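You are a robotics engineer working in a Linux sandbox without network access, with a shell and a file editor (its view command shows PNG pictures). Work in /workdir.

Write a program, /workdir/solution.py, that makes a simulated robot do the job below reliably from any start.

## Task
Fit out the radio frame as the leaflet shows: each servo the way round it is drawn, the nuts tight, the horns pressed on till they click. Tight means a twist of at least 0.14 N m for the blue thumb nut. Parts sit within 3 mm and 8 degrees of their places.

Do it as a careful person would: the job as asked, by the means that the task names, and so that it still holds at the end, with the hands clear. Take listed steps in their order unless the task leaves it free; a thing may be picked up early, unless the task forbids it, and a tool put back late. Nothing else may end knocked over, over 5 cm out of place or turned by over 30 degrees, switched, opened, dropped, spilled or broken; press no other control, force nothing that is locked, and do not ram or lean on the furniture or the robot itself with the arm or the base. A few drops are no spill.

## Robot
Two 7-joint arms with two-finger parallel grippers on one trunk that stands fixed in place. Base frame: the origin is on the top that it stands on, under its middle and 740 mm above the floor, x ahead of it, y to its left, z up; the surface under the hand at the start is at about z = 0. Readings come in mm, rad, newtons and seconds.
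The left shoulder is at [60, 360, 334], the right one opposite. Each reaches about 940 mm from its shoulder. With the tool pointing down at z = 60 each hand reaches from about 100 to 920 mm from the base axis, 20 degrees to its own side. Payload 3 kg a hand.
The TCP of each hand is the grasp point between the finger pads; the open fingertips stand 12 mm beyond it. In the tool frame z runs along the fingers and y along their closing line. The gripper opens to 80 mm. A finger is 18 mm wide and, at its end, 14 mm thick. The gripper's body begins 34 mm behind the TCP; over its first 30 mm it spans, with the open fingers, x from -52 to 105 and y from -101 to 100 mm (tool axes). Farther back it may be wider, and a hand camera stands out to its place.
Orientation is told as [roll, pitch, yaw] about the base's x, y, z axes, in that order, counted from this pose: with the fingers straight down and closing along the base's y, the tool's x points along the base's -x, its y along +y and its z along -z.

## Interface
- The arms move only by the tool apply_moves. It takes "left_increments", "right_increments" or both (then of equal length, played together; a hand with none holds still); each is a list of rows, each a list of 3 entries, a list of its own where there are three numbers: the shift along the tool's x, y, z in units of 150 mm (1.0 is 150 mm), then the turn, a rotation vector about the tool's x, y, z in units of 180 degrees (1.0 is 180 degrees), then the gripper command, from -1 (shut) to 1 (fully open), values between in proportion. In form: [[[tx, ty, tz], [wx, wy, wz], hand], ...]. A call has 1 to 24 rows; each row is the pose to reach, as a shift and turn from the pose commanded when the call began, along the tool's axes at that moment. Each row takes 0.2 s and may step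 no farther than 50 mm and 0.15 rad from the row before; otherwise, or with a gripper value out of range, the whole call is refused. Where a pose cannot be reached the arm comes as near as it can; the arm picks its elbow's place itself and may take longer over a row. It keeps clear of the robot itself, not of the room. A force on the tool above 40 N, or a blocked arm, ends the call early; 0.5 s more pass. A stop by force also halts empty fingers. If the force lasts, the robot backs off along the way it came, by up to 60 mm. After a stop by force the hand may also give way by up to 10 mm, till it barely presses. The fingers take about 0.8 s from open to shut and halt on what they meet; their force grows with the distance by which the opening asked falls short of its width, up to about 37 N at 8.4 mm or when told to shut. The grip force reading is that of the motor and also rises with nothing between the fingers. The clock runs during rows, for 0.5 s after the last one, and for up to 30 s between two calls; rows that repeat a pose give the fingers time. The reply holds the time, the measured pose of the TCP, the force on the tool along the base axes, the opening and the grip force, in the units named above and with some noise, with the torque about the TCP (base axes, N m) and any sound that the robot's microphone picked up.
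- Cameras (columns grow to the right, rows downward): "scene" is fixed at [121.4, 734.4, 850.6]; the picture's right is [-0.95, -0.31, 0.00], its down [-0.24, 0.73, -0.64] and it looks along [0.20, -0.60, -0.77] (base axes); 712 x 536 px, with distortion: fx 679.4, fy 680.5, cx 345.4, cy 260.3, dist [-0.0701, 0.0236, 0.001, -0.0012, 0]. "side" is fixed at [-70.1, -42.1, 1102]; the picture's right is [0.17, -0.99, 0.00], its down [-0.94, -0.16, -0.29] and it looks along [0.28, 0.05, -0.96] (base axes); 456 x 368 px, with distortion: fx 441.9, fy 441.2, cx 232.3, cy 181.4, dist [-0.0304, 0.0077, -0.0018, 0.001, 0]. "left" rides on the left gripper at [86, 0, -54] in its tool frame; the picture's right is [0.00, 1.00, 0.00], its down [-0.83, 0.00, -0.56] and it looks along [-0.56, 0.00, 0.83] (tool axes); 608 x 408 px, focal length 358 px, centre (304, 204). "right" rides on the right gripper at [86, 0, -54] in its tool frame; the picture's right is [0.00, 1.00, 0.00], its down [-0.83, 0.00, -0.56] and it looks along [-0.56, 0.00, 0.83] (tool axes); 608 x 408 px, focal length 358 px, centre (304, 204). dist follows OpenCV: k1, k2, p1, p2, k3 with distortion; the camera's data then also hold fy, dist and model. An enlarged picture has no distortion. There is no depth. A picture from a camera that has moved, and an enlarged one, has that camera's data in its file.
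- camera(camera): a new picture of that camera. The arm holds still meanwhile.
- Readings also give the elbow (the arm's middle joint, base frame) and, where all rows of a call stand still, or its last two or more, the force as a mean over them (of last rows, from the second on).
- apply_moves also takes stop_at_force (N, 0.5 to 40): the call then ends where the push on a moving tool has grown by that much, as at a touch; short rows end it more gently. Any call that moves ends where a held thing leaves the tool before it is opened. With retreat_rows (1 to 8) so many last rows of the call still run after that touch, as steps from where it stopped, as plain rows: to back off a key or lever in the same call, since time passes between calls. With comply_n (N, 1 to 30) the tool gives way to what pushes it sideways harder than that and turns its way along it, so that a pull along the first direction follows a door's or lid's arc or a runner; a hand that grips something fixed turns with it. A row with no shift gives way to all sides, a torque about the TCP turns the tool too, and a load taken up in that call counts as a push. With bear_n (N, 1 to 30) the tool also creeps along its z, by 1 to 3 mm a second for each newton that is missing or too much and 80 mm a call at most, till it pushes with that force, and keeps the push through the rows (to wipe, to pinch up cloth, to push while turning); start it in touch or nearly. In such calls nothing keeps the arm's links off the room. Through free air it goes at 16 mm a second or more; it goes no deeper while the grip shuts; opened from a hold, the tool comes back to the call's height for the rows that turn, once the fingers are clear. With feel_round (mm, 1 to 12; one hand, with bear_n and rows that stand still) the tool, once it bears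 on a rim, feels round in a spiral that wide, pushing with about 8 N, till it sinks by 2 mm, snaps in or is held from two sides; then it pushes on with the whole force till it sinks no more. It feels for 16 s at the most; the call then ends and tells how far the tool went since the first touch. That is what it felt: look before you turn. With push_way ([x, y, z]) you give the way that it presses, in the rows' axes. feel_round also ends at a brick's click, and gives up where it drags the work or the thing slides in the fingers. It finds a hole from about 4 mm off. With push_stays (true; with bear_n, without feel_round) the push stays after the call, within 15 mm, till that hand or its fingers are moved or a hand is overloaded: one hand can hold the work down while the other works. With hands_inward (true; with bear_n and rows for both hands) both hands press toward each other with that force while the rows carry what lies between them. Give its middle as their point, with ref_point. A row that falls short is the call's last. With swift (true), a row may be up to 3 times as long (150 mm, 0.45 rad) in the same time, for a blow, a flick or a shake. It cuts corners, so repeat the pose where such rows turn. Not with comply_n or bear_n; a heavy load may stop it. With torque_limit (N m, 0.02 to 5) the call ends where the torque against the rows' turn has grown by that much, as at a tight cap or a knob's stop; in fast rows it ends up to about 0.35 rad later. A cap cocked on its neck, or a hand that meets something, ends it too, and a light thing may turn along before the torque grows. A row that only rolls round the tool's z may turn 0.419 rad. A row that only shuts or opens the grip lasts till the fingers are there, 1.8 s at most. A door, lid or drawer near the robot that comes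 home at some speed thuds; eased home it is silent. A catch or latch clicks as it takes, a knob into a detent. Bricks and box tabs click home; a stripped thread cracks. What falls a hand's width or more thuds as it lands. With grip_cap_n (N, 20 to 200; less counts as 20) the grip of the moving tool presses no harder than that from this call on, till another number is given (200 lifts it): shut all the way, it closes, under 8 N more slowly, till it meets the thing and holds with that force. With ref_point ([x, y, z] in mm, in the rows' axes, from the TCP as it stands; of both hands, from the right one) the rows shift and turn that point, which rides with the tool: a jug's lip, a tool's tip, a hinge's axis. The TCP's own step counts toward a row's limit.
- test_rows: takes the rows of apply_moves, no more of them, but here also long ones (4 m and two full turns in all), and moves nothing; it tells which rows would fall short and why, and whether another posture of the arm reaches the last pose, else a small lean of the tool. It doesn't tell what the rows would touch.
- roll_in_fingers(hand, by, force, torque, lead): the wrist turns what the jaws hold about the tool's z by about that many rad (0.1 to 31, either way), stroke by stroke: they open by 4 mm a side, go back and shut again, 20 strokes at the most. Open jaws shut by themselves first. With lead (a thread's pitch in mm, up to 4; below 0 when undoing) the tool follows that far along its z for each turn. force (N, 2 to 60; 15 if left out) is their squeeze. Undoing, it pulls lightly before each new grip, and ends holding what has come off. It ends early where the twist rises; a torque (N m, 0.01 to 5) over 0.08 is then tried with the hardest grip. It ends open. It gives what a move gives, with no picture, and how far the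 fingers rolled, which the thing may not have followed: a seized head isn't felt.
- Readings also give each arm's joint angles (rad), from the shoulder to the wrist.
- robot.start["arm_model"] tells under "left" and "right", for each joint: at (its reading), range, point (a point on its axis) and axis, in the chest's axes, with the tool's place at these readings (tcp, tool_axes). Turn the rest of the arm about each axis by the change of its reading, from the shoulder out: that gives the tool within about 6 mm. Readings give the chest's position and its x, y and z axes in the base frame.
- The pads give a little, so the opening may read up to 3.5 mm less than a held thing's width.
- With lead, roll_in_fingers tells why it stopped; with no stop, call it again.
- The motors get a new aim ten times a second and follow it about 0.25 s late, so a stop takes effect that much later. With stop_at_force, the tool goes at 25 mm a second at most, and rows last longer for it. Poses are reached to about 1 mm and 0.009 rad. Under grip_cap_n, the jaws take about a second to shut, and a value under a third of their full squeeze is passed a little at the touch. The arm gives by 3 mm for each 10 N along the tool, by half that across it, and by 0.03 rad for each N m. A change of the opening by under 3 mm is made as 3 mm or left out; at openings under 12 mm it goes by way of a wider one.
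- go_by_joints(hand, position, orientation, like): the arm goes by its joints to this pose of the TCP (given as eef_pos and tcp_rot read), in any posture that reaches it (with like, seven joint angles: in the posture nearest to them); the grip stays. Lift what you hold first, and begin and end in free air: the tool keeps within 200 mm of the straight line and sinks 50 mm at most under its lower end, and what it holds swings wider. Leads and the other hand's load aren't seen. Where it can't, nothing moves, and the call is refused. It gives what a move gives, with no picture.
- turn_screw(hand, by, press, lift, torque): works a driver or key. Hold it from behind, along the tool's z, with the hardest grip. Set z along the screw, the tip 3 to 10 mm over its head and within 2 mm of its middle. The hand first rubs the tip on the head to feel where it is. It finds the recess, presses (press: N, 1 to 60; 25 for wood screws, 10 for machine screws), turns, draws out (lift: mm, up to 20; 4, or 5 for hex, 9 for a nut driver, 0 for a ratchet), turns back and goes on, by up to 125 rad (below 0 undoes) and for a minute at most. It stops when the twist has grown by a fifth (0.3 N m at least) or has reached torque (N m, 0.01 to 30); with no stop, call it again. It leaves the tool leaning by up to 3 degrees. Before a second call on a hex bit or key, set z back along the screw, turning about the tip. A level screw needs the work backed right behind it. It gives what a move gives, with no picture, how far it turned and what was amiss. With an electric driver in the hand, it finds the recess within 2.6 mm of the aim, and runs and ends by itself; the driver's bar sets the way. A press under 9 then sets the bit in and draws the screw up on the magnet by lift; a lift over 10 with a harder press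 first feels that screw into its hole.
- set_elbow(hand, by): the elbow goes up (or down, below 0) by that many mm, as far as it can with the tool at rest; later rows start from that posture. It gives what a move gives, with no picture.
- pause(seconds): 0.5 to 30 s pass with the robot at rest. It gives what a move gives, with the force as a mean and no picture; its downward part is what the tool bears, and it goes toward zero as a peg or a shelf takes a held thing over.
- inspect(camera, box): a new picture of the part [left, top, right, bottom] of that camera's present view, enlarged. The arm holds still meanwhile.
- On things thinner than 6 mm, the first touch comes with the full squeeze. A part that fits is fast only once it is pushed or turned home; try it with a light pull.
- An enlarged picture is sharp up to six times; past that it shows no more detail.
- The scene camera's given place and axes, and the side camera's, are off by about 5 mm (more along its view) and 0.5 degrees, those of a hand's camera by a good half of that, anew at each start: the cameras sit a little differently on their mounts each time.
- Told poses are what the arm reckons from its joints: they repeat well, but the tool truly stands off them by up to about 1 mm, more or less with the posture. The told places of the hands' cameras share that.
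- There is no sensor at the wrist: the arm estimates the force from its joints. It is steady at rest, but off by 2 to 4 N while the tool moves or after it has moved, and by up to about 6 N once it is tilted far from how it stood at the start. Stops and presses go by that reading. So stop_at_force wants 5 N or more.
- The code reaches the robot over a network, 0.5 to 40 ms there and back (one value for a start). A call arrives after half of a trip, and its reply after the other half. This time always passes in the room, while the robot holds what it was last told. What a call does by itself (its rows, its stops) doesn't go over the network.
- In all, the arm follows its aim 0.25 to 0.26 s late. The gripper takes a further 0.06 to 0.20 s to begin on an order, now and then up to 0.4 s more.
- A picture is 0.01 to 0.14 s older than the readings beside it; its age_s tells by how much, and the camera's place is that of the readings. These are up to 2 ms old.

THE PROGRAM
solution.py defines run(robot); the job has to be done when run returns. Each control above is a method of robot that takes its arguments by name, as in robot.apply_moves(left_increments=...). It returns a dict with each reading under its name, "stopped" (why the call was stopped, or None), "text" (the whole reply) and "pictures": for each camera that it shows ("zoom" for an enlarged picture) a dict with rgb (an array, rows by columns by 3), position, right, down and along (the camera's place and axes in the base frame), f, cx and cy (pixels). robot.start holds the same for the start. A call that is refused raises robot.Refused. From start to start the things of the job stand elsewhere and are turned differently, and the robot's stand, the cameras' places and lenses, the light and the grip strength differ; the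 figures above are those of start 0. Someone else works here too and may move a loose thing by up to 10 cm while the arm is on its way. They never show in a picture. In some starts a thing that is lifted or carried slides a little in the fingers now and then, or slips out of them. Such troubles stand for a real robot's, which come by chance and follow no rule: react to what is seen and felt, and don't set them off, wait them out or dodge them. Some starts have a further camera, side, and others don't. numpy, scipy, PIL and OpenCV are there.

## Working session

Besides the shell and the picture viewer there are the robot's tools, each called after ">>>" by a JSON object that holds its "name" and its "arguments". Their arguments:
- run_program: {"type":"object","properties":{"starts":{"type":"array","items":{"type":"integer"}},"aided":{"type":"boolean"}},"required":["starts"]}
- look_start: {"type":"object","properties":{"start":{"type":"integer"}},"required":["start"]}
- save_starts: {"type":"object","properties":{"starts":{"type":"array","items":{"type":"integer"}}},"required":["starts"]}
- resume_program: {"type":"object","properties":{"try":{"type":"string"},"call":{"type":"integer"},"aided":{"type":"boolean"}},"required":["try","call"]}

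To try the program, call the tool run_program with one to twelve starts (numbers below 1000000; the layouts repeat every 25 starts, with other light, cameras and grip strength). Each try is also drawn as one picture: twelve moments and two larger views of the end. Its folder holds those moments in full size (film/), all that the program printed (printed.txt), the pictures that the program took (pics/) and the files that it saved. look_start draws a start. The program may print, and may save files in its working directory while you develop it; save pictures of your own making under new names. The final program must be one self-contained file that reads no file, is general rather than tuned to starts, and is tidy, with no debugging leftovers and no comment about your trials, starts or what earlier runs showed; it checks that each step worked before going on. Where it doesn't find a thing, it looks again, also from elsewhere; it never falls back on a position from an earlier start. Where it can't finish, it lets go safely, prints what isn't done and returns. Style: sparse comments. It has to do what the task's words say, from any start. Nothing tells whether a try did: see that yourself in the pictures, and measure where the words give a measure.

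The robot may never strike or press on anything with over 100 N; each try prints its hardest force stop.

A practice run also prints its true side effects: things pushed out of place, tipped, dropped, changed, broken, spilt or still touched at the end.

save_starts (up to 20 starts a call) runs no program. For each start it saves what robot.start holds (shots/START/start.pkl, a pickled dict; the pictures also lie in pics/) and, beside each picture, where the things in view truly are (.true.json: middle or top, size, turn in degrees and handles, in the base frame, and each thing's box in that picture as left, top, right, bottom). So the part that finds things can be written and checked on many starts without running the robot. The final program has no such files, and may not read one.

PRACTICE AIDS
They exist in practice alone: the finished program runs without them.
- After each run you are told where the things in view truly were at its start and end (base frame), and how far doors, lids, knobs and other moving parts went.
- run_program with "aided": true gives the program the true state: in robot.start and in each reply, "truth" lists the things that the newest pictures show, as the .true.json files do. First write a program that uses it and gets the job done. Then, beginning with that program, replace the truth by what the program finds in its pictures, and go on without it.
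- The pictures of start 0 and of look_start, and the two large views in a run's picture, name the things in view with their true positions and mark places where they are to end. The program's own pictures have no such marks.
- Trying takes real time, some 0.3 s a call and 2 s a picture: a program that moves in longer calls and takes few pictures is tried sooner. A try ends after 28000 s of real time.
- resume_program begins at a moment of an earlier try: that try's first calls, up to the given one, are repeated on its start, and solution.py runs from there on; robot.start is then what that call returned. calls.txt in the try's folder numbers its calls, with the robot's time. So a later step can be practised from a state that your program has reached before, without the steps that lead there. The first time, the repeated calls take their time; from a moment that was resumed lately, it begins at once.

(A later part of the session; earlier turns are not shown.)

```bash
cd /workdir && cat src/a_geom.py src/b_arm.py src/e_rig.py
```

```text
"""Fits out the radio frame: servos, clamp bars, thumb nuts, horns, receiver, battery, weight.

Lengths are in mm, angles in rad, and poses are 4x4 matrices in the robot's base frame.
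"""
import heapq
import itertools
from contextlib import suppress

import cv2
import numpy as np
from scipy.spatial.transform import Rotation

DEG = np.pi / 180
HANDS = ('left', 'right')
X, Y, Z = np.eye(3)
UP = Z


class Trouble(Exception):
    """A step did not work out."""


# ---------------------------------------------------------------- geometry

def rot(axis, angle):
    angle = np.asarray(angle, float)
    i, j = (axis + 1) % 3, (axis + 2) % 3
    R = np.zeros(angle.shape + (3, 3))
    R[..., axis, axis] = 1
    R[..., i, i] = R[..., j, j] = np.cos(angle)
    R[..., j, i] = np.sin(angle)
    R[..., i, j] = -R[..., j, i]
    return R


def pose(R=np.eye(3), p=(0, 0, 0)):
    T = np.eye(4)
    T[:3, :3], T[:3, 3] = R, p
    return T


def shift(x=0., y=0., z=0.):
    return pose(p=(x, y, z))


def turn_x(angle):
    return pose(rot(0, angle))


def turn_y(angle):
    return pose(rot(1, angle))


def turn_z(angle):
    return pose(rot(2, angle))


def inv(T):
    return pose(T[:3, :3].T, -T[:3, :3].T @ T[:3, 3])


def carry(T, points):
    return np.asarray(points, float) @ T[:3, :3].T + T[:3, 3]


def spread(poses, points):
    """The points as each of the poses carries them."""
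    return points[:, :3] @ poses[:, :3, :3].transpose(0, 2, 1) + poses[:, None, :3, 3]


def norm(v):
    return np.sqrt(np.einsum('...i,...i', v, v))


def unit(v):
    return v / np.maximum(norm(v), 1e-9)[..., None]


def rotvec(R):
    return Rotation.from_matrix(R[:3, :3]).as_rotvec()


def twist(d):
    return pose(Rotation.from_rotvec(d[3:]).as_matrix(), d[:3])


def apart(A, B):
    """Distance and angle between two poses."""
    return norm(A[:3, 3] - B[:3, 3]), norm(rotvec(inv(A) @ B))


def heading(T):
    return np.arctan2(T[1, 0], T[0, 0])


def lean(T):
    return np.arccos(np.clip(T[2, 2], -1, 1))


def wrap(angle):
    return (angle + np.pi) % (2 * np.pi) - np.pi


def swing(a, b):
    """The least rotation that takes direction a to direction b."""
    axis = np.cross(a, b)
    return Rotation.from_rotvec(unit(axis) * np.arctan2(norm(axis), a @ b)).as_matrix()


def other(hand):
    return 'right' if hand == 'left' else 'left'


DOWN = pose(np.diag([-1., 1., -1.]))


class Solid:
    """A box, or a cylinder about its z axis."""

    def __init__(self, T, half, round_=False):
        self.T, self.half, self.round = T, np.array(half, float), round_

    def moved(self, T):
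        return Solid(T @ self.T, self.half, self.round)

    def local(self, points):
        return (points - self.T[:3, 3]) @ self.T[:3, :3]

    def distance(self, points):
        x, y, z = (np.abs(points @ axis - self.T[:3, 3] @ axis) for axis in self.T[:3, :3].T)
        if self.round:
            x, y = np.sqrt(x * x + y * y), 0.
        x, y, z = x - self.half[0], y - self.half[1], z - self.half[2]
        outside = np.sqrt(np.maximum(x, 0) ** 2 + np.maximum(y, 0) ** 2 + np.maximum(z, 0) ** 2)
        return outside + np.minimum(np.maximum(np.maximum(x, y), z), 0)

    def hides(self, points, eye, grow=0.):
        """Which points this solid screens from the eye."""
        p = self.local(points)
        d = self.local(eye) - p
        d[np.abs(d) < 1e-9] = 1e-9
        half = np.maximum(self.half + grow, .05)
        a, b = (-half - p) / d, (half - p) / d
        near, far = np.minimum(a, b).max(1), np.maximum(a, b).min(1)
        if self.round:
            dd = np.sum(d[:, :2] ** 2, 1)
            mid = -np.sum(p[:, :2] * d[:, :2], 1) / dd
            span = np.sqrt(np.maximum(mid ** 2 - (np.sum(p[:, :2] ** 2, 1) - half[0] ** 2) / dd, 0))
            near, far = np.maximum(near, mid - span), np.minimum(far, mid + span)
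        return (np.maximum(near, 0) < np.minimum(far, 1))


def block(x, y, z):
    ends = np.array([x, y, z], float)
    return Solid(pose(p=ends.mean(1)), np.abs(ends[:, 1] - ends[:, 0]) / 2)


def post(x, y, radius, z):
    return Solid(shift(x, y, np.mean(z)), (radius, radius, abs(z[1] - z[0]) / 2), True)


def clearance(centres, radii, solids, far=60.):
    """Least gap between each set of spheres (..., n, 3) and the solids, up to what counts as far."""
    gap = np.full(centres.shape[:-2], far)
    flat = centres.reshape(-1, 3)
    low, high = np.transpose([(column.min(), column.max()) for column in flat.T]) + np.outer((-1, 1), radii.max() + far)
    for solid in solids:
        reach = np.abs(solid.T[:3, :3]) @ solid.half
        if np.all(solid.T[:3, 3] + reach > low) and np.all(solid.T[:3, 3] - reach < high):
            gap = np.minimum(gap, (solid.distance(flat).reshape(centres.shape[:-1]) - radii).min(-1))
    return gap


# ---------------------------------------------------------------- arm kinematics

FINGERTIP = 12.
CAMERA_SLANT = 34
BACKWARD_LEAN = 1.22
PALM = np.array([(0, y, -57, 23) for y in np.linspace(-82, 82, 9)]
                + [(0, y, -85, 33) for y in np.linspace(-70, 70, 5)]
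                + [(-40, y, -56, 16) for y in (-18, 0, 18)] + [(-30, 0, -80, 26)]
                + [(x, y, z, 12) for x, z in ((94, -58), (85, -64)) for y in (-6, 6)]
                + [(78, 0, -88, 22), (45, 0, -125, 40)], float)
# Spheres round the right arm's links and open fingers (the left arm is its mirror image):
# the link, its origin (shoulder, elbow, wrist, TCP), offset and radius.
LINKS = np.array([(0, 0, 0, -70, 0, 62), (1, 0, 0, 70, 0, 62), (1, 0, 0, 35, 70, 62), (1, 0, 0, 0, 140, 62),
                  (1, 0, 0, 0, 220, 62), (2, 1, -40, -30, -40, 60), (2, 1, 0, -58, 0, 57), (3, 1, 0, 58, 0, 57),
                  (3, 1, -60, 20, 60, 60), (4, 2, 0, 0, -240, 60), (4, 2, 0, 35, -175, 55), (4, 2, 0, 70, -115, 42),
                  (4, 2, 0, 80, -55, 42), (4, 2, 0, 78, 0, 54), (4, 2, 0, 10, 0, 56), (5, 2, -86, 0, -35, 48),
                  (5, 2, -86, 0, 15, 48), (5, 2, -88, 0, 72, 47), (6, 3, 0, -75, -128, 29),
                  (6, 3, 0, -46, 2, 13), (6, 3, 0, 46, 2, 13), (6, 3, 0, -57, -22, 11), (6, 3, 0, 57, -22, 11)], float)
RADII = np.r_[LINKS[:, 5], PALM[:, 3]]


def finger_spheres(opening, stroke=0.):
    """Spheres that fill the fingers while they open by the stroke from the given opening."""
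    out = min(stroke, 80 - opening) / 2
    tips = [(x, y, z, r) for z, r in ((11, 1), (4, 2), (-3, 2))
            for x in (r - 9, 0, 9 - r) for y in np.linspace(r, 14 + out - r, 4)]
    shanks = [(x, y + out, z, 6) for x in (-4.5, 4.5) for y, z in ((13, -9), (17, -16), (21, -23), (21, -31))]
    one = np.array(tips + shanks, float) + (0, opening / 2, 0, 0)
    return np.vstack([one, one * (1, -1, 1, 1)])


def finger_solids(opening):
    inner = opening / 2
    return [block((-x, x), (side * (inner + y0), side * (inner + y1)), z) for side in (-1, 1)
            for x, y0, y1, z in ((9.5, -.5, 17, (-7, FINGERTIP)), (11, 7, 27, (-37, -5)))]


class Arm:
    """Forward and inverse kinematics, taken from the robot's own arm model."""

    def __init__(self, model, chest):
        axes, points = np.array(model['axis'], float), np.array(model['point'], float)
        tool = pose(np.array(model['tool_axes'], float).T, model['tcp'])
        for i, angle in enumerate(model['at']):
            R = Rotation.from_rotvec(-angle * unit(axes[i])).as_matrix()
            undo = pose(R, points[i] - R @ points[i])
            axes[i + 1:], points[i + 1:] = axes[i + 1:] @ R.T, carry(undo, points[i + 1:])
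            tool = undo @ tool
        self.sign = np.sign([axes[i, 2 - i % 2] for i in range(7)])
        self.limits = np.array(model['range'], float)
        self.limits[1, 0] = max(self.limits[1, 0], -BACKWARD_LEAN)
        self.shoulder = points[0] + chest
        self.upper = (points[3] - points[0]) * (1, 0, 1)
        self.fore = (points[4] - points[3]) * (1, 0, 1)
        self.tip = (tool[:3, 3] - points[4]) * (1, 0, 1)
        self.tool = Rotation.from_matrix(tool[:3, :3]).as_matrix()

    def frames(self, q):
        angles, R = np.atleast_2d(q) * self.sign, [np.eye(3)]
        for i in range(7):
            R.append(R[-1] @ rot(2 - i % 2, angles[:, i]))
        R = np.stack(R[1:], 1)
        elbow = self.shoulder + R[:, 2] @ self.upper
        wrist = elbow + R[:, 3] @ self.fore
        return R, np.stack([np.broadcast_to(self.shoulder, elbow.shape), elbow, wrist, wrist + R[:, 5] @ self.tip], 1)

    def tool_poses(self, q):
        R, joints = self.frames(q)
        T = np.tile(np.eye(4), (len(R), 1, 1))
        T[:, :3, :3], T[:, :3, 3] = R[:, 6] @ self.tool, joints[:, 3]
        return T

    def sphere_centres(self, q):
        R, joints = self.frames(q)
        link, joint = LINKS[:, :2].astype(int).T
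        links = joints[:, joint] + np.einsum('nkij,kj->nki', R[:, link], LINKS[:, 2:5] * (1, self.sign[0], 1))
        return np.concatenate([links, spread(self.tool_poses(q), PALM)], 1)

    def postures(self, T, step=.04):
        """All postures that reach the pose, sampled along the last joint."""
        t7 = np.arange(*self.limits[6], step) * self.sign[6]
        R6 = T[:3, :3] @ self.tool.T @ rot(2, -t7)
        d = T[:3, 3] - R6 @ self.tip - self.shoulder
        a, b = norm(self.upper), norm(self.fore)
        found = []
        with np.errstate(invalid='ignore'):
            t4 = (np.arccos((np.sum(d * d, 1) - a * a - b * b) / (2 * a * b))
                  + np.arctan2(*self.upper[::2]) - np.arctan2(*self.fore[::2]))
            u = rot(1, -t4) @ self.upper + self.fore
            v = np.einsum('nij,ni->nj', R6, d)
            for bend in (1, -1):
                t6 = wrap(bend * np.arccos(u[:, 2] / norm(v[:, ::2])) - np.arctan2(v[:, 0], v[:, 2]))
                w = np.einsum('nij,nj->ni', rot(1, t6), v)
                t5 = wrap(np.arctan2(0, u[:, 0]) - np.arctan2(w[:, 1], w[:, 0]))
                R3 = R6 @ rot(1, -t6) @ rot(2, -t5) @ rot(1, -t4)
                for s in (1, -1):
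                    found.append(np.stack([np.arctan2(s * R3[:, 1, 2], s * R3[:, 0, 2]),
                                           s * np.arccos(R3[:, 2, 2]),
                                           np.arctan2(s * R3[:, 2, 1], -s * R3[:, 2, 0]),
                                           t4, t5, t6, t7], 1))
            q = np.vstack(found) * self.sign
            return q[self.room(q).min(1) > .03]

    def room(self, q):
        return np.minimum(q - self.limits[:, 0], self.limits[:, 1] - q)

    def strain(self, q):
        """How awkward postures are: near a joint's end, a straight wrist, a swung elbow."""
        tight = np.maximum(1 - self.room(q) / (.4, .3, .4, .12, .4, .3, .4), 0)
        straight = np.maximum(1 - q[:, 5] / .45, 0)
        return (3 * np.sum(tight ** 2, 1) + np.minimum(straight, 1.3) ** 2
                + .08 * (q[:, 0] ** 2 + q[:, 2] ** 2 + q[:, 4] ** 2) + 3 * np.maximum(np.abs(q[:, 2]) - 1, 0) ** 2)


# ---------------------------------------------------------------- the robot

PARKED = np.array([0, -1.17, 0, 2.52, 0, 1.79, 0])
FOLDED = np.array([0, -1.1, 0, 2.82, 0, 1.42, 0])
READY = np.array([0, -.6, 0, 2.65, 0, 1.09, 0])
JOINT_WEIGHTS = np.array([1, 1.5, 1, 1, .5, .5, .3])
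NO_LOAD = np.zeros((0, 4))


def shortest_path(nodes, clear):
    """Joins the first posture to the second by way of the others, testing only the steps that matter."""
    length = norm((nodes[:, None] - nodes) * JOINT_WEIGHTS) + .25
    length[1, 1] = 0
    queue, reached = [(0., 0., [0])], set()
    while queue:
        _, gone, path = heapq.heappop(queue)
        last = path[-1]
        if last in reached or (last and not clear(*nodes[path[-2:]])):
            continue
        if last == 1:
            return nodes[path]
        reached.add(last)
        for k in set(range(len(nodes))) - reached:
            heapq.heappush(queue, (gone + length[last, k] + length[k, 1], gone + length[last, k], path + [k]))
    return None


class Rig:
    """Both arms and their cameras, with planned moves that keep clear of given solids."""

    def __init__(self, robot):
        self.robot, self.now = robot, robot.start
        chest = np.array(self.now['chest position'], float)
        self.arms = {hand: Arm(self.now['arm_model'][hand], chest) for hand in HANDS}
        self.lens = {hand: self.now['pictures'][hand] for hand in HANDS}
        self.camera = {hand: inv(self.tool(hand)) @ camera_pose(self.lens[hand]) for hand in HANDS}
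        self.aim = {hand: self.tool(hand) for hand in HANDS}
        self.white = {hand: np.ones(3) for hand in HANDS}
        self.opening = {hand: 80. for hand in HANDS}
        self.load = {hand: NO_LOAD for hand in HANDS}
        self.trail = {hand: [] for hand in HANDS}
        self.parked, self.raised_from = {hand: FOLDED for hand in HANDS}, {}
        self.active, self.sounds, self.chance = 'left', '', np.random.default_rng(0)
        self.body = [post(0, 0, 54, (0, 42)), block((-115, 69), (-26, 26), (72, 116)),
                     block((-200, 0), (-30, 30), (0, 900))]
        for x, y, z in (arm.shoulder for arm in self.arms.values()):
            self.body += [post(x, y, 80, (0, 25)), post(x, y, 68, (0, z)),
                          block((x - 155, x + 10), (y - 95, y + 95), (0, 110))]

    def call(self, name, **arguments):
        try:
            reply = getattr(self.robot, name)(**arguments)
        except self.robot.Refused as refusal:
            raise Trouble(f'{name} was refused: {refusal}') from None
        if 'left_eef_pos' in reply:
            self.now = reply
        self.sounds += f" {reply.get('heard') or ''}".rstrip()
        return reply

    def tool(self, hand):
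        R = Rotation.from_euler('xyz', self.now[hand + '_tcp_rot']).as_matrix()
        return pose(R, self.now[hand + '_eef_pos']) @ DOWN

    def joints(self, hand):
        return np.array(self.now[hand + '_joint angles'], float)

    def gap(self, hand):
        return self.now[hand + '_finger_gap']

    def force(self, hand):
        return np.array(self.now[hand + '_ft_force'], float)

    # -- planning

    def hand_spheres(self, hand):
        return np.vstack([PALM, finger_spheres(self.gap(hand)), self.load[hand]])

    def arm_gaps(self, hand, q, solids, twin_at):
        """For each posture, the links' clearance from the solids, and from the berth that the robot gives itself."""
        own, twin = self.arms[hand].sphere_centres(q), self.arms[other(hand)].sphere_centres(twin_at)

        def between(first, others):
            return (norm(own[:, first:, None] - others[:, None]) - RADII[first:, None] - RADII[:others.shape[1]]).min((1, 2))

        outer = clearance(own[:, 4:19], RADII[4:19], solids + self.body) - 8
        return outer, np.min([between(11, own[:, :5]) - 35, between(4, twin) - 35,
                              clearance(own[:, 9:], RADII[9:] + 28, self.body[3:]),
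                              4 * clearance(own[:, 9:], RADII[9:] + 42, self.body[4::3]),
                              clearance(own[:, 4:], RADII[4:] + 8, self.body[:3])], 0)

    def posture(self, hand, T, solids, near=None, pull=.12):
        """The least awkward clear posture for a pose, as (cost, joints), or None."""
        arm, best = self.arms[hand], (np.inf, None)
        q = arm.postures(T)
        strain = arm.strain(q)
        cost = strain + pull * norm(q - (self.joints(hand) if near is None else near))
        order = np.argsort(cost)
        order = order[strain[order] < 2.2]
        for some in (order[:1], order[1:25:2], order[25::3]):
            some = some[cost[some] < best[0] - .1]
            if len(some):
                outer, inner = self.arm_gaps(hand, q[some], solids, self.parked[other(hand)])
                total = np.where((outer > 10) & (inner > -20), cost[some] + 12 * ramp(inner, 35, -20) ** 2, np.inf)
                best = min(best, (total.min(), q[some[total.argmin()]]), key=lambda entry: entry[0])
        return None if best[1] is None else best

    def wound_back(self, hand, q, stroke):
        """The posture from which the last joint has its longest clear stroke, and that stroke."""
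        arm = self.arms[hand]
        angles = arm.limits[6].mean() + arm.sign[6] * np.arange(-stroke / 2 - .1, stroke / 2 + .15, .1)
        turned = np.array([np.r_[q[:6], angle] for angle in angles])
        clear = self.arm_gaps(hand, turned, [], self.parked[other(hand)])[1] > -20
        runs = np.split(np.arange(len(clear)), np.flatnonzero(np.diff(clear)) + 1)
        longest = max(runs, key=lambda run: clear[run].sum())[1:-1]
        if clear[longest].sum() < 5:
            raise Trouble('the wrist has no room to turn')
        return turned[longest[0]], np.ptp(angles[longest])

    def whole_gap(self, hand, q, solids, twin_at):
        T, spheres = self.arms[hand].tool_poses(q), self.hand_spheres(hand)
        outer, inner = self.arm_gaps(hand, q, solids, twin_at)
        return np.minimum(clearance(spread(T, spheres), spheres[:, 3], solids + self.body), outer + 6), inner

    def choose_parking(self, solids):
        for hand, inward in zip(HANDS, (.2, .8)):
            lifts = [np.linspace(FOLDED, PARKED, 8) + turn * np.eye(7)[0] for turn in np.linspace(inward, -.5, 14)]
            self.parked[hand] = max(lifts, key=lambda q: min(self.whole_gap(hand, q, solids, PARKED)[0].min(), 12))[-1]

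    def route(self, hand, goal, solids):
        """Postures that lead to the goal in straight, clear joint moves."""
        arm, start = self.arms[hand], self.joints(hand)

        def gaps(q):
            return np.transpose(self.whole_gap(hand, q, solids, self.joints(other(hand))))

        def clear(a, b):
            q = np.linspace(a, b, int(np.abs(a - b)[:6].max() / .03 + abs(a - b)[6] / .15) + 3)
            z = arm.tool_poses(q)[:, 2, 3]
            return z.min() > min(z[0], z[-1]) - 35 and np.all(gaps(q) > need)

        need = np.minimum(14, gaps(np.array([start, goal])).min(0) - 3)
        vias = [start + share * (goal - start) + rise * np.array([0, -1, 0, -.3, 0, 1.3, 0])
                for share in (0, .25, .5, .75, 1) for rise in (.1, .25, .5)]
        vias += [np.r_[end[0], shape[1:6], end[6]] for end in (start, goal) for shape in (READY, FOLDED)]
        for q in np.linspace(start, goal, 7):
            T = arm.tool_poses(q)[0]
            T[2, 3] = max(T[2, 3], 200)
            vias += sorted(arm.postures(T, .1), key=lambda lifted: norm(lifted - q))[:1]
        vias += self.trail[hand][-10:]
        chance, ready = self.chance, np.r_[READY[:6], goal[6]]
        for extra, slack in ((0, 0), (40, 0), (100, 8), (100, 12)):
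            need = need - (slack / 4, slack)
            vias += list(chance.dirichlet((1, 1, 1), extra) @ (start, goal, ready) + chance.normal(0, .3, (extra, 7)))
            nodes = np.clip(vias, arm.limits[:, 0] + .08, arm.limits[:, 1] - .08)
            nodes = nodes[arm.tool_poses(nodes)[:, 2, 3] < 450]
            path = shortest_path(np.vstack([start, goal, nodes[np.all(gaps(nodes) > need + 4, 1)]]), clear)
            if path is not None:
                return path
        raise Trouble(f'no clear way for the {hand} arm')

    # -- moving

    def hop(self, hand, a, b):
        """Goes from one posture to the next; what the robot refuses is done in halves, and at last by rows."""
        T = self.arms[hand].tool_poses(b)[0]
        try:
            reply = self.call('go_by_joints', hand=hand, position=T[:3, 3].tolist(), like=b.tolist(),
                              orientation=Rotation.from_matrix((T @ DOWN)[:3, :3]).as_euler('xyz').tolist())
            self.aim[hand] = self.tool(hand) if reply['stopped'] else T
        except Trouble:
            if np.max(np.abs(b - a) * JOINT_WEIGHTS) > .3:
                self.hop(hand, a, (a + b) / 2)
                return self.hop(hand, (a + b) / 2, b)
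            self.check_reach(hand, T)
            reply = self.line(hand, T)
        if reply['stopped']:
            raise Trouble(reply['stopped'])

    def follow(self, hand, goal, solids):
        if hand in self.raised_from:
            self.line(hand, self.raised_from.pop(hand), 40)
        path = self.route(hand, goal, solids)
        for first, last in zip(path, path[1:]):
            legs = np.linspace(first, last, int(np.abs(last - first)[:6].max() / 1.2) + 2)
            for a, b in zip(legs, legs[1:]):
                self.hop(hand, a, b)
                self.trail[hand].append(a)

    def park(self, hand, solids):
        T = self.arms[hand].tool_poses(self.parked[hand])[0]
        if apart(T, self.tool(hand))[0] > 10:
            self.follow(hand, np.r_[self.parked[hand][0], FOLDED[1:]], solids)
            self.raised_from[hand] = self.aim[hand]
            self.line(hand, T, 40)

    def travel(self, hand, goal, solids):
        """Takes an arm to a posture, with the other one parked out of its way."""
        self.park(other(hand), solids)
        self.active = hand
        self.follow(hand, goal, solids)

    def increments(self, hand, steps):
        command = float(np.clip(self.opening[hand] / 40 - 1, -1, 1))
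        return {hand + '_increments': [[(T[:3, 3] / 150).tolist(), (rotvec(T) / np.pi).tolist(), command] for T in steps]}

    def steps_to(self, hand, goal, stride):
        way = inv(self.aim[hand]) @ goal
        d = np.r_[way[:3, 3], rotvec(way)]
        n = int(np.clip(np.ceil(max(norm(d[:3]) / stride, norm(d[3:]) / .12)), 1, 24))
        return [twist(d * i / n) for i in range(1, n + 1)]

    def check_reach(self, hand, goal):
        if 'fall short' in self.call('test_rows', **self.increments(hand, self.steps_to(hand, goal, 20)))['text']:
            raise Trouble(f'the {hand} hand would fall short')

    def rows(self, hand, steps, **options):
        """Plays poses given in the tool's present axes."""
        reply = self.call('apply_moves', **self.increments(hand, steps), **options)
        if 'out of reach' in reply['text']:
            reply['stopped'] = f'the {hand} hand fell short'
        if reply['stopped'] and 'as far along' in reply['stopped']:
            way = steps[-1][:3, 3]
            share = carry(inv(self.aim[hand]), self.tool(hand)[:3, 3]) @ way / max(way @ way, 1e-6)
            self.aim[hand] = self.aim[hand] @ twist(share * np.r_[way, rotvec(steps[-1])])
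        elif reply['stopped'] or 'bear_n' in options or 'comply_n' in options:
            self.aim[hand] = self.tool(hand)
        else:
            self.aim[hand] = self.aim[hand] @ steps[-1]
        return reply

    def line(self, hand, goal, stride=20., **options):
        return self.rows(hand, self.steps_to(hand, goal, stride), **options)

    def grip(self, hand, opening, **options):
        self.opening[hand] = opening
        self.rows(hand, [np.eye(4)] * 2, **options)
        return self.gap(hand)

    # -- seeing

    def look(self, hand, centre=None, width=None):
        """A picture from a hand's camera, enlarged to so many mm round a point if one is given."""
        tool = self.tool(hand)
        if centre is None:
            picture = self.call('camera', camera=hand)['pictures'][hand]
        else:
            whole = View(self.lens[hand], tool, self.camera[hand])
            centre = np.array(centre, float)
            size = whole.size * np.clip(width * whole.f / whole.depth(centre) / whole.size[1], 1 / 6, 1)
            corner = np.clip(whole.project(centre) - size / 2, 0, whole.size - size)
            picture = self.call('inspect', camera=hand, box=np.r_[corner, corner + size].tolist())['pictures']['zoom']
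        fingers = [solid.moved(tool) for solid in finger_solids(self.gap(hand))]
        return View(picture, tool, self.camera[hand], fingers, self.white[hand])
```

```bash
cd /workdir && cat src/h_job.py; cat dev/dbg.py
```

```text
# ---------------------------------------------------------------- the job

STROKE, FREE_TURN = 4.6, 33.
TIGHT_TORQUE = .17


class Job:
    def __init__(self, robot):
        self.rig = Rig(robot)
        self.bench = Bench(self.rig)
        self.carried = self.held = None

    def steps(self):
        """The leaflet's steps in order, as a kind of part and its seat on the frame."""
        sides = self.bench.shaft_sides
        return ([(SERVO, shift(0, y, -SERVO.entry) @ turn_z(np.pi * (sides[y] < 0))) for y in SLOTS]
                + [(BAR, shift(x, 0, 2.4) @ turn_z(np.pi / 2)) for x in (-27, 27)]
                + [(NUT, shift(x, y, NUT_LOOSE)) for x, y in STUDS]
                + [(HORN, shift(SHAFT_AT * sides[y], y, HORN_LOOSE)) for y in SLOTS]
                + [(RECEIVER, shift(y=RECEIVER_AT)), (BATTERY, shift(y=BATTERY_AT)), (WEIGHT, shift(y=WEIGHT_AT))])

    def run(self):
        left = [kind.name for kind, count in KIT.items() for _ in range(count)]
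        try:
            self.draw_back()
            self.bench.take_stock()
            for kind, seat in self.steps():
                self.install(kind, seat)
                left.remove(kind.name)
            print('The radio frame is fitted out.')
        except Trouble as trouble:
            print(f'Not done: {", ".join(left)} ({trouble}).')
        try:
            self.free_hand()
            for hand in HANDS:
                self.rig.park(hand, self.bench.bounds())
        except Trouble as trouble:
            print(f'The arms are not parked ({trouble}).')

    def draw_back(self):
        for hand in HANDS:
            x, _, z = self.rig.tool(hand)[:3, 3]
            self.rig.line(hand, shift(z=max(320 - z, 0)) @ self.rig.aim[hand], 40)
            self.rig.line(hand, shift(x=min(430 - x, 0)) @ self.rig.aim[hand], 40)

    def install(self, kind, seat):
        bench, part, failures = self.bench, None, []
        self.rig.sounds, bench.unlucky = '', []
        for _ in range(24):
            bench.whim = min(.4 * len(failures), 1.5)
            try:
                self.recover()
                if part not in bench.parts:
                    part = self.choose(kind, seat)
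                bench.measure(part)
                if not self.sits(part, seat):
                    move = plan(bench, part, seat, 1)
                    move = move if move and move.cost < 8 else plan(bench, part, seat)
                    nudge = (move is None or move.take_cost > 8) and plan_nudge(bench, part)
                    if nudge:
                        self.nudge(part, *nudge)
                        continue
                    if move is None:
                        raise Trouble(f'no hand can bring the {kind.name} to its place')
                    self.pick(part, move)
                    self.put(part, move, seat)
                    if not move.final:
                        continue
                if kind is NUT:
                    self.tighten(part, seat)
                elif kind is HORN:
                    self.press(part)
                part.seat = seat
                return
            except Trouble as trouble:
                failures.append(trouble)
                bench.unlucky += bench.visited
                if len(failures) == 12:
                    raise
        raise Trouble(f'the {kind.name} does not get to its place')

    def choose(self, kind, seat):
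        """The part that is easiest to fit, unless one has fallen on the frame and is in the way there."""
        bench = self.bench
        bench.search([kind])
        parts = [part for part in bench.parts if part.kind is kind and part.seat is None]
        if not parts:
            raise Trouble(f'no {kind.name} is to be found')
        fallen = [part for part in parts if bench.on_frame(part.centre)]
        return min(fallen or parts, key=lambda part: getattr(plan(bench, part, seat, 1), 'cost', 99))

    def sits(self, part, seat):
        off = part.kind.offsets(part.T, self.bench.frame @ seat)
        return norm(off[:, :2]).max() < 3.5 and -7 < off[:, 2].max() < 2.2

    # -- picking and placing

    def close_look(self, hand, kind, T):
        return self.rig.look(hand, kind.centre(T), min(2 * kind.radius + 24, 999 if kind is BAR else 100))

    def sight(self, hand, part, play=LEVEL):
        """The part's pose as it shows from where the hand is; it has to be about where it is thought to be."""
        kind, view = part.kind, self.close_look(hand, part.kind, part.T)
        screens = self.bench.screens(part.centre, part)
        if view.sees(carry(part.T, kind.skin[:, :3]), screens).mean() < .12:
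            return part.T
        T = fit(kind.shape, part.T, [view], (3, 2, 1.2, .8, .5), play, screens=screens)
        if likeness(kind.shape, T, [view], screens) < .35 or kind.mismatch(T, part.T) > 3.5:
            raise Trouble(f'the {kind.name} has moved')
        return T

    def lower(self, hand, goal, stride=5., force=7):
        """Moves gently to a pose; returns by how much a touch made it stop short."""
        self.rig.line(hand, goal, stride, stop_at_force=force)
        return self.rig.tool(hand)[2, 3] - goal[2, 3]

    def check_grip(self, move, kind):
        if not -4 < self.rig.gap(move.hand) - move.width < 2:
            raise Trouble(f'the {kind.name} is not in the fingers')

    def pick(self, part, move):
        rig, hand, kind = self.rig, move.hand, part.kind
        self.bench.go(hand, move.take_posture)
        T = self.sight(hand, part)
        tool, part.T = T @ inv(part.T) @ move.take_tool, T
        above = headroom(tool, min(kind.bottom(T), tool[2, 3] - 20)) @ tool
        rig.opening[hand] = min(move.width + SPARE, 80)
        rig.line(hand, above)
        rig.check_reach(hand, tool)
        if self.lower(hand, tool) > 2.5:
            raise Trouble(f'the fingers met something beside the {kind.name}')
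        rig.grip(hand, 0)
        self.check_grip(move, kind)
        try:
            part.T = kind.twin(self.sight(hand, part, STILL), T)
        except Trouble:
            if len(self.bench.unlucky) < 3:
                raise
        self.carried, self.held = (part, move), inv(rig.tool(hand)) @ part.T
        skin = kind.skin[::len(kind.skin) // 40]
        rig.load[hand] = np.c_[carry(self.held, skin[:, :3]), skin[:, 3] + 2]
        stopped = rig.line(hand, above, 5, stop_at_force=14)['stopped']
        self.check_grip(move, kind)
        if stopped:
            raise Trouble(f'the {kind.name} does not come free')

    def nudge(self, part, hand, posture, tool, way):
        """Slides a part along the ground with the shut fingertips."""
        rig, on_top = self.rig, carry(tool, [(x, 0, FINGERTIP) for x in (-9, 9)])[:, 2].min() > part.centre[2]
        self.bench.go(hand, posture)
        self.sight(hand, part)
        rig.grip(hand, 0)
        rig.check_reach(hand, tool)
        if self.lower(hand, shift(z=4 * on_top) @ tool) > 2.5:
            raise Trouble(f'the fingers met something beside the {part.kind.name}')
        if on_top:
            self.lower(hand, shift(z=-6) @ tool, 1.2, 6)
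            rig.line(hand, shift(z=-1.5) @ rig.aim[hand])
        self.lower(hand, shift(*way) @ rig.aim[hand], 4, 16 if on_top else 7)
        part.T = shift(*(rig.tool(hand) - tool)[:2, 3]) @ part.T
        rig.line(hand, shift(*-2 * unit(way)) @ rig.aim[hand])
        self.rise(hand)

    def sight_load(self, part, hand):
        """Finds how the part sits in the fingers now; it may have slid down or turned between them."""
        kind, tool = part.kind, self.rig.tool(hand)
        before, pads = tool @ self.held, pose(upright(tool), carry(tool, 7 * Z))
        view = self.close_look(hand, kind, before)

        def from_start(slide, play, odds):
            T = fit(kind.shape, pads @ slide @ inv(pads) @ before, [view], (2.5, 1.5, 1, .7, .5), play, pads)
            return (odds - .15 * apart(T, before)[1]) * edge_share(kind.shape, T, view, doubt=40), T

        sliding, turning = (.3, 1, 3, .002, 2e-4, .01), (.3, 1, 3, .005, .1, .01)
        found = [from_start(shift(), play, odds) for play, odds in ((sliding, 1), (turning, .94), (STILL, 1.13))]
        if kind.mismatch(found[-1][1], before) > .8:
            found.pop()
        if max(edge_share(kind.shape, T, view) for _, T in found) < .7:
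            found += [from_start(shift(x, 0, z) @ turn_y(angle), turning, .94 - .02 * abs(x))
                      for x in (0, -4, 4) for z in (0, -4, -8) for angle in np.linspace(-.72, .72, 9)]
        T = max(found, key=lambda entry: entry[0])[1]
        if edge_share(kind.shape, T, view) < .38:
            raise Trouble(f'the {kind.name} sits awry in the fingers')
        self.held = kind.twin(inv(tool) @ T, self.held)
        return view

    def sight_seat(self, part, hand, seat):
        """Looks at the held part and at the frame; returns the pose in which the part will sit."""
        bench, close = self.bench, self.sight_load(part, hand)
        load = part.kind.shape.placed(self.rig.tool(hand) @ self.held)
        seen = bench.track_frame([self.rig.look(hand), close], load)
        mouths = carry(seat, [(x, 0, part.kind.entry) for x in (BAR_HOLES if part.kind is BAR else [0])])
        nearest = min(mouths, key=lambda point: norm(carry(bench.frame, point) - close.tool[:3, 3]))
        expected, mouth = carry(bench.frame, nearest), carry(seen, nearest)
        if part.kind is HORN:
            servo = min((p for p in bench.parts if p.kind is SERVO), key=lambda p: norm(p.centre - mouth))
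            T = fit(SERVO.shape, seen @ servo.seat, [close], (1.2, .8, .5), STILL,
                    screens=load + bench.screens(servo.centre, servo))
            mouth = carry(T, SHAFT_AT * X + 43 * Z)
        return shift(*close.on_level(close.project(mouth), expected[2]) - expected) @ bench.frame @ seat

    def put(self, part, move, seat):
        self.bench.go(move.hand, move.leave_posture)
        self.check_grip(move, part.kind)
        if move.final:
            home = self.insert(part, move, seat)
            self.let_go(part, move)
            part.T = part.kind.twin(home, part.T)
            part.T = self.sight(move.hand, part, (1, 1, .1, .02, .02, .02))
            if not self.sits(part, seat):
                raise Trouble(f'the {part.kind.name} does not sit in its place')
        else:
            self.set_down(part, move)

    def set_down(self, part, move):
        hand, goal = move.hand, move.leave_tool
        try:
            self.sight_load(part, hand)
            upright = part.kind.twin(move.target, goal @ self.held) @ inv(self.held)
            self.approach(part, move, upright, 12)
            goal = upright
        except Trouble:
            self.check_grip(move, part.kind)
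        self.lower(hand, shift(z=-3) @ goal, 2, 6)
        self.let_go(part, move)

    def approach(self, part, move, goal, height):
        rig, hand = self.rig, move.hand
        if not np.isfinite(crowding(shift(z=1.5)[None] @ goal, move.width, self.bench.fixed(part), [], SPARE - 3, 0.)[0]):
            raise Trouble(f'the {part.kind.name} has slid too far in the fingers')
        rig.line(hand, shift(z=max(rig.aim[hand][2, 3] - goal[2, 3], height)) @ goal)
        rig.check_reach(hand, goal)
        if self.lower(hand, shift(z=height) @ goal) > 2.5:
            raise Trouble(f'something is in the way of the {part.kind.name}')

    def insert(self, part, move, seat):
        rig, hand, kind = self.rig, move.hand, part.kind
        like, enough = move.leave_tool @ self.held, min(kind.entry / 2, 2.2)
        home = self.sight_seat(part, hand, seat)
        for spiral in (2.5, 3.5, 4.5):
            self.approach(part, move, kind.twin(home, like) @ inv(self.held), kind.entry + 9)
            home = self.sight_seat(part, hand, seat)
            goal = kind.twin(home, like) @ inv(self.held)
            self.lower(hand, shift(z=kind.entry + 2) @ goal, 1)
            if self.lower(hand, shift(z=-2) @ goal, 1.2, 6) - 2 > enough:
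                rig.rows(hand, [np.eye(4)] * 2, bear_n=8, feel_round=spiral, push_way=(-goal[2, :3]).tolist())
                self.lower(hand, shift(z=goal[2, 3] - 2 - rig.aim[hand][2, 3]) @ rig.aim[hand], 1.2, 6)
            self.check_grip(move, kind)
            if rig.tool(hand)[2, 3] - goal[2, 3] < enough:
                return home
        raise Trouble(f'the {kind.name} does not go in')

    def let_go(self, part, move):
        part.T = self.rig.tool(move.hand) @ self.held
        self.rig.grip(move.hand, min(move.width + SPARE - 1, 80))
        self.carried, self.rig.load[move.hand] = None, NO_LOAD
        self.rise(move.hand)

    def rise(self, hand):
        """Lifts an empty hand clear of everything and opens it."""
        rig = self.rig
        if rig.gap(hand) > rig.opening[hand] + 3:
            rig.grip(hand, min(rig.gap(hand) + SPARE, 80))
        if rig.aim[hand][2, 3] < CRUISE + 15:
            rig.line(hand, headroom(rig.aim[hand], rig.aim[hand][2, 3] - 35) @ rig.aim[hand], 12)
        if rig.opening[hand] < 80:
            rig.grip(hand, 80)

    def free_hand(self):
        """Gets the hand empty and clear after a failed step."""
        rig, hand = self.rig, self.rig.active
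        if self.carried:
            part, move = self.carried
            if rig.grip(hand, 0) < 2:
                self.let_go(part, move)
                self.bench.forget(part)
            else:
                rig.line(hand, headroom(rig.aim[hand], part.kind.bottom(rig.aim[hand] @ self.held)) @ rig.aim[hand], 8)
                self.put(part, way_out(self.bench, part, move), None)
        else:
            self.rise(hand)

    def recover(self):
        self.free_hand()
        if self.bench.frame_lost:
            self.bench.find_frame()

    # -- fastening

    def stand_over(self, part, height, opening, stroke=0.):
        """Brings a plumb hand above a round part, wound back for a stroke; returns hand, pose and the stroke it has."""
        bench = self.bench
        tools = np.array([shift(*part.T[:3, 3] + height * UP) @ turn_z(yaw * DEG) @ DOWN for yaw in range(0, 360, 30)])
        costs = crowding(tools, opening, bench.fixed(part), bench.loose(part), 0.)
        hand, q = bench.best_posture([(cost, hand, shift(z=40) @ tool)
                                      for cost, tool in zip(costs, tools) for hand in HANDS if cost < np.inf])
        if stroke:
            q, stroke = self.rig.wound_back(hand, q, stroke)
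        bench.go(hand, q)
        bench.visited = [(hand, shift(z=40) @ tool) for tool in tools]
        return hand, self.rig.aim[hand], stroke

    def sight_nut(self, hand, part, seat):
        """Finds how far down its stud a nut is."""
        self.bench.track_frame([self.rig.look(hand)], part.solids())
        part.T = shift(*(self.bench.frame @ seat)[:2, 3], part.T[2, 3])
        part.T = self.sight(hand, part, (.1, .1, 2, 2e-4, 2e-4, 2e-4))

    def tighten(self, part, seat):
        """Spins a nut down with long strokes of the wrist, then pulls it up to its torque."""
        rig, grip_at, wide = self.rig, 16., 30.
        for _ in range(6):
            hand, above, stroke = self.stand_over(part, grip_at, wide, STROKE)
            self.sight_nut(hand, part, seat)
            tool = pose(above[:3, :3], part.T[:3, 3] + grip_at * UP)
            rig.opening[hand] = wide
            rig.check_reach(hand, tool)
            if self.lower(hand, tool, 3) > 2:
                raise Trouble('the fingers met something beside the thumb nut')
            if part.T[2, 3] < FRAME_TOP + NUT_LOOSE - 1.5:
                part.turned = FREE_TURN
            while part.turned + stroke < FREE_TURN:
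                if not 16 < rig.grip(hand, 0) < 23:
                    raise Trouble('the thumb nut is not in the fingers')
                part.turned += stroke
                self.roll(hand, stroke, PITCH * stroke / (2 * np.pi))
                rig.grip(hand, wide)
                self.roll(hand, -stroke)
            reply = rig.call('roll_in_fingers', hand=hand, by=14, lead=PITCH, torque=TIGHT_TORQUE)
            rig.aim[hand] = rig.tool(hand)
            tight = 'torque' in (reply['stopped'] or '')
            part.T = shift(*rig.tool(hand)[:3, 3] - grip_at * UP)
            self.rise(hand)
            self.sight_nut(hand, part, seat)
            if tight and self.sits(part, seat) and part.T[2, 3] < FRAME_TOP + NUT_TIGHT + 2.2:
                return
        raise Trouble('the thumb nut does not get tight')

    def roll(self, hand, angle, feed=0.):
        shares = np.linspace(0, 1, int(abs(angle) / .4) + 2)[1:]
        reply = self.rig.rows(hand, [shift(z=feed * share) @ turn_z(angle * share) for share in shares])
        if reply['stopped']:
            self.rig.grip(hand, self.rig.gap(hand) + SPARE)
            raise Trouble(reply['stopped'])

    def press(self, part):
        """Presses a horn home with the shut fingertips."""
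        rig = self.rig
        hand, above, _ = self.stand_over(part, HORN_HEIGHT + FINGERTIP, 0)
        tool = pose(above[:3, :3], part.T[:3, 3] + (HORN_HEIGHT + FINGERTIP) * UP)
        rig.grip(hand, 0)
        self.lower(hand, shift(z=4) @ tool)
        for force in (20, 23, 27):
            if 'snap' not in rig.sounds:
                rig.line(hand, shift(z=3) @ tool)
                self.lower(hand, shift(z=-3 - force / 2) @ tool, .9, force)
        self.rise(hand)
        if 'snap' not in rig.sounds:
            raise Trouble('the servo horn did not click')


def run(robot):
    Job(robot).run()


# ---- debug layer
import pickle, builtins, time, sys, io, traceback
np.set_printoptions(precision=2,suppress=True,linewidth=200)
class D: n=0; t=0; log=None; rec=[]; states={}; truth=[]; t0=time.time(); job=None; live=True
def log(*a): builtins.print(f'[{D.n} {D.t:.0f}]',*a,file=D.log or sys.stdout,flush=True)
KEYS={SERVO:'standard',BATTERY:'battery',RECEIVER:'yellow rec',HORN:'horn',NUT:'nut',WEIGHT:'weight',BAR:'bar'}
def tell(kind,T):
    c=kind.centre(T); s=f'{kind.name} {c.round(1)} h{heading(T)/DEG:.1f} l{lean(T)/DEG:.1f}'
    tr=[t for t in D.truth if KEYS[kind] in t['name'] and 'yaw' in t and 'tilt' in t]
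    if tr:
        t=min(tr,key=lambda t:norm(c-t['centre'])); s+=f' ERR {(c-t["centre"]).round(1)} y{t["yaw"]:.0f} t{t["tilt"]}'
    return s
class Pk(pickle.Pickler):
    def persistent_id(s,o):
        if isinstance(o,Kind): return o.name
        if o is D.job.rig.robot: return 'robot'
        if isinstance(o,type) and o.__name__ in ('Job','Rig','Bench','Part','Solid','Arm','Move','Stop'): return 'class '+o.__name__
def unpickle(data,robot):
    class U(pickle.Unpickler):
        def persistent_load(s,k): return robot if k=='robot' else globals()[k[6:]] if k.startswith('class ') else [K for K in KIT if K.name==k][0]
    return U(io.BytesIO(data)).load()
class Recorder:
    def __init__(s,robot): s.robot=robot; s.start=robot.start; s.Refused=robot.Refused
    def __getattr__(s,name):
        def f(**k):
            D.n+=1
            try: r=getattr(s.robot,name)(**k)
            except s.Refused as e: D.rec.append((name,k,str(e))); log('REFUSED',name,e,k if name=='go_by_joints' else ''); raise
            D.t=r.get('t',D.t)
            if r.get('truth'): D.truth=r['truth']
            D.rec.append((name,k,{a:({c:{x:y for x,y in p.items() if x!='rgb'} for c,p in b.items()} if a=='pictures' else b) for a,b in r.items() if a!='text' or name=='test_rows'}))
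            if name=='test_rows' and 'fall short' in r['text']: log(r['text'])
            h=k.get('hand') or ('left' if 'left_increments' in k else 'right')
            if r.get('stopped') or r.get('heard') or 'leant' in r.get('text','') or 'out of reach' in r.get('text','') or name=='roll_in_fingers' or 'bear_n' in k:
                log('    ',name,{a:b for a,b in k.items() if 'incr' not in a and a not in('like','orientation','position','push_way','hand')},r[h+'_eef_pos'],'F',r[h+'_ft_force'],'g',r[h+'_finger_gap'],{a:b for a,b in r.items() if not a.startswith(('left','right','chest','head','stopped in')) and a not in('t','text','pictures','truth') and b})
            return r
        return f
def trace(owner,name,after=None,before=None):
    get=(lambda:globals()[name]) if owner is None else (lambda:getattr(owner,name)); f=get()
    def g(*a,**k):
        if before: before(*a,**k)
        r=f(*a,**k)
        if after: after(r,*a,**k)
        return r
    globals().__setitem__(name,g) if owner is None else setattr(owner,name,g)
def _tr(s,*a): Exception.__init__(s,*a); log('TROUBLE',*a,'@',' '.join(f.name for f in traceback.extract_stack()[-7:-1] if f.name!='g'),'last',D.last)
Trouble.__init__=_tr; D.last=None
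def _inst(job,kind,seat):
    D.job=job; b=io.BytesIO(); Pk(b).dump(job); D.states[D.n]=b.getvalue(); log('=====',kind.name,seat[:3,3],f'real {time.time()-D.t0:.0f} cpu {time.process_time():.0f}'); save()
def save():
    if D.live: pickle.dump(dict(start=D.start,rec=D.rec,states=D.states,first=D.first),open('rec.pkl','wb'))
trace(Job,'install',before=_inst)
trace(None,'edge_share',lambda r,*a,**k:setattr(D,'last',f'e{r:.2f}'))
trace(None,'likeness',lambda r,*a,**k:setattr(D,'last',f'{D.last} k{r:.2f}'))
trace(Kind,'recognise',lambda r,K,vs,c,sp,lv,sc=(),tumbled=False:(r[1]>.3 or len(vs)>1) and log('  rec',len(vs),'T'*tumbled,f'{r[1]:.2f}',tell(K,r[0])))
trace(Bench,'scan',lambda r,b,h,d,th:log('scan',h,th,b.rig.tool(h)[:3,3],'missing',[k.name for k in b.missing(KIT)]))
trace(Bench,'overview',lambda r,b:log('overview',b.mat[:3,3],heading(b.mat)/DEG,b.frame[:3,3],b.rig.white))
trace(Bench,'calibrate',lambda r,b,h:log('cal',h,b.rig.camera[h][:3,3],b.frame[:3,3],f'{heading(b.frame)/DEG:.2f}',D.last))
trace(Bench,'read_leaflet',lambda r,b:log('leaflet',b.shaft_sides,b.leaflet[0].T[:3,3],'mat',b.mat[:3,3],heading(b.mat)/DEG))
trace(Bench,'track_frame',lambda r,b,*a:log('  frame',r[:3,3],f'{heading(r)/DEG:.2f}',D.last))
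trace(Job,'pick',before=lambda j,p,m:log('PICK',m.hand,f'w{m.width:.0f} tilt {180-lean(m.take_tool)/DEG:.0f}/{180-lean(m.leave_tool)/DEG:.0f} cost {m.cost:.1f}',m.final,m.take_tool[:3,3],m.leave_tool[:3,3]),after=lambda r,j,p,m:log('  gap',j.rig.gap(m.hand)))
trace(Job,'sight',lambda r,j,h,p,*a:log('  sight',tell(p.kind,r),'d',(r-p.T)[:3,3],D.last))
trace(Job,'sight_load',before=lambda j,p,h:setattr(D,'held',j.held),after=lambda r,j,p,h:log('  load d',p.kind.centre(j.held)-p.kind.centre(D.held),'rot',(rotvec(j.held@inv(D.held))/DEG).round(1),D.last))
trace(Job,'let_go',before=lambda j,p,m:log('  letgo',tell(p.kind,j.rig.tool(m.hand)@j.held)))
trace(Rig,'wound_back',lambda r,*a:log('  stroke',r[1],r[0]))
def run(robot):
    D.log=open('log.txt','w'); D.start=robot.start; D.first=0
    try:
        if 'RESUME' in globals():
            D.n=D.first=RESUME[0]; job=unpickle(RESUME[1],Recorder(robot)); resume(job)
        else: Job(Recorder(robot)).run()
    except Exception: log(traceback.format_exc()); raise
    finally: log('END real',time.time()-D.t0,'cpu',time.process_time()); save()
def resume(job):
    steps=job.steps()[sum(p.seat is not None for p in job.bench.parts):][:globals().get('STEPS',99)]
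    Job.steps=lambda s:steps; Job.draw_back=Bench.take_stock=lambda s:None; job.run()
```

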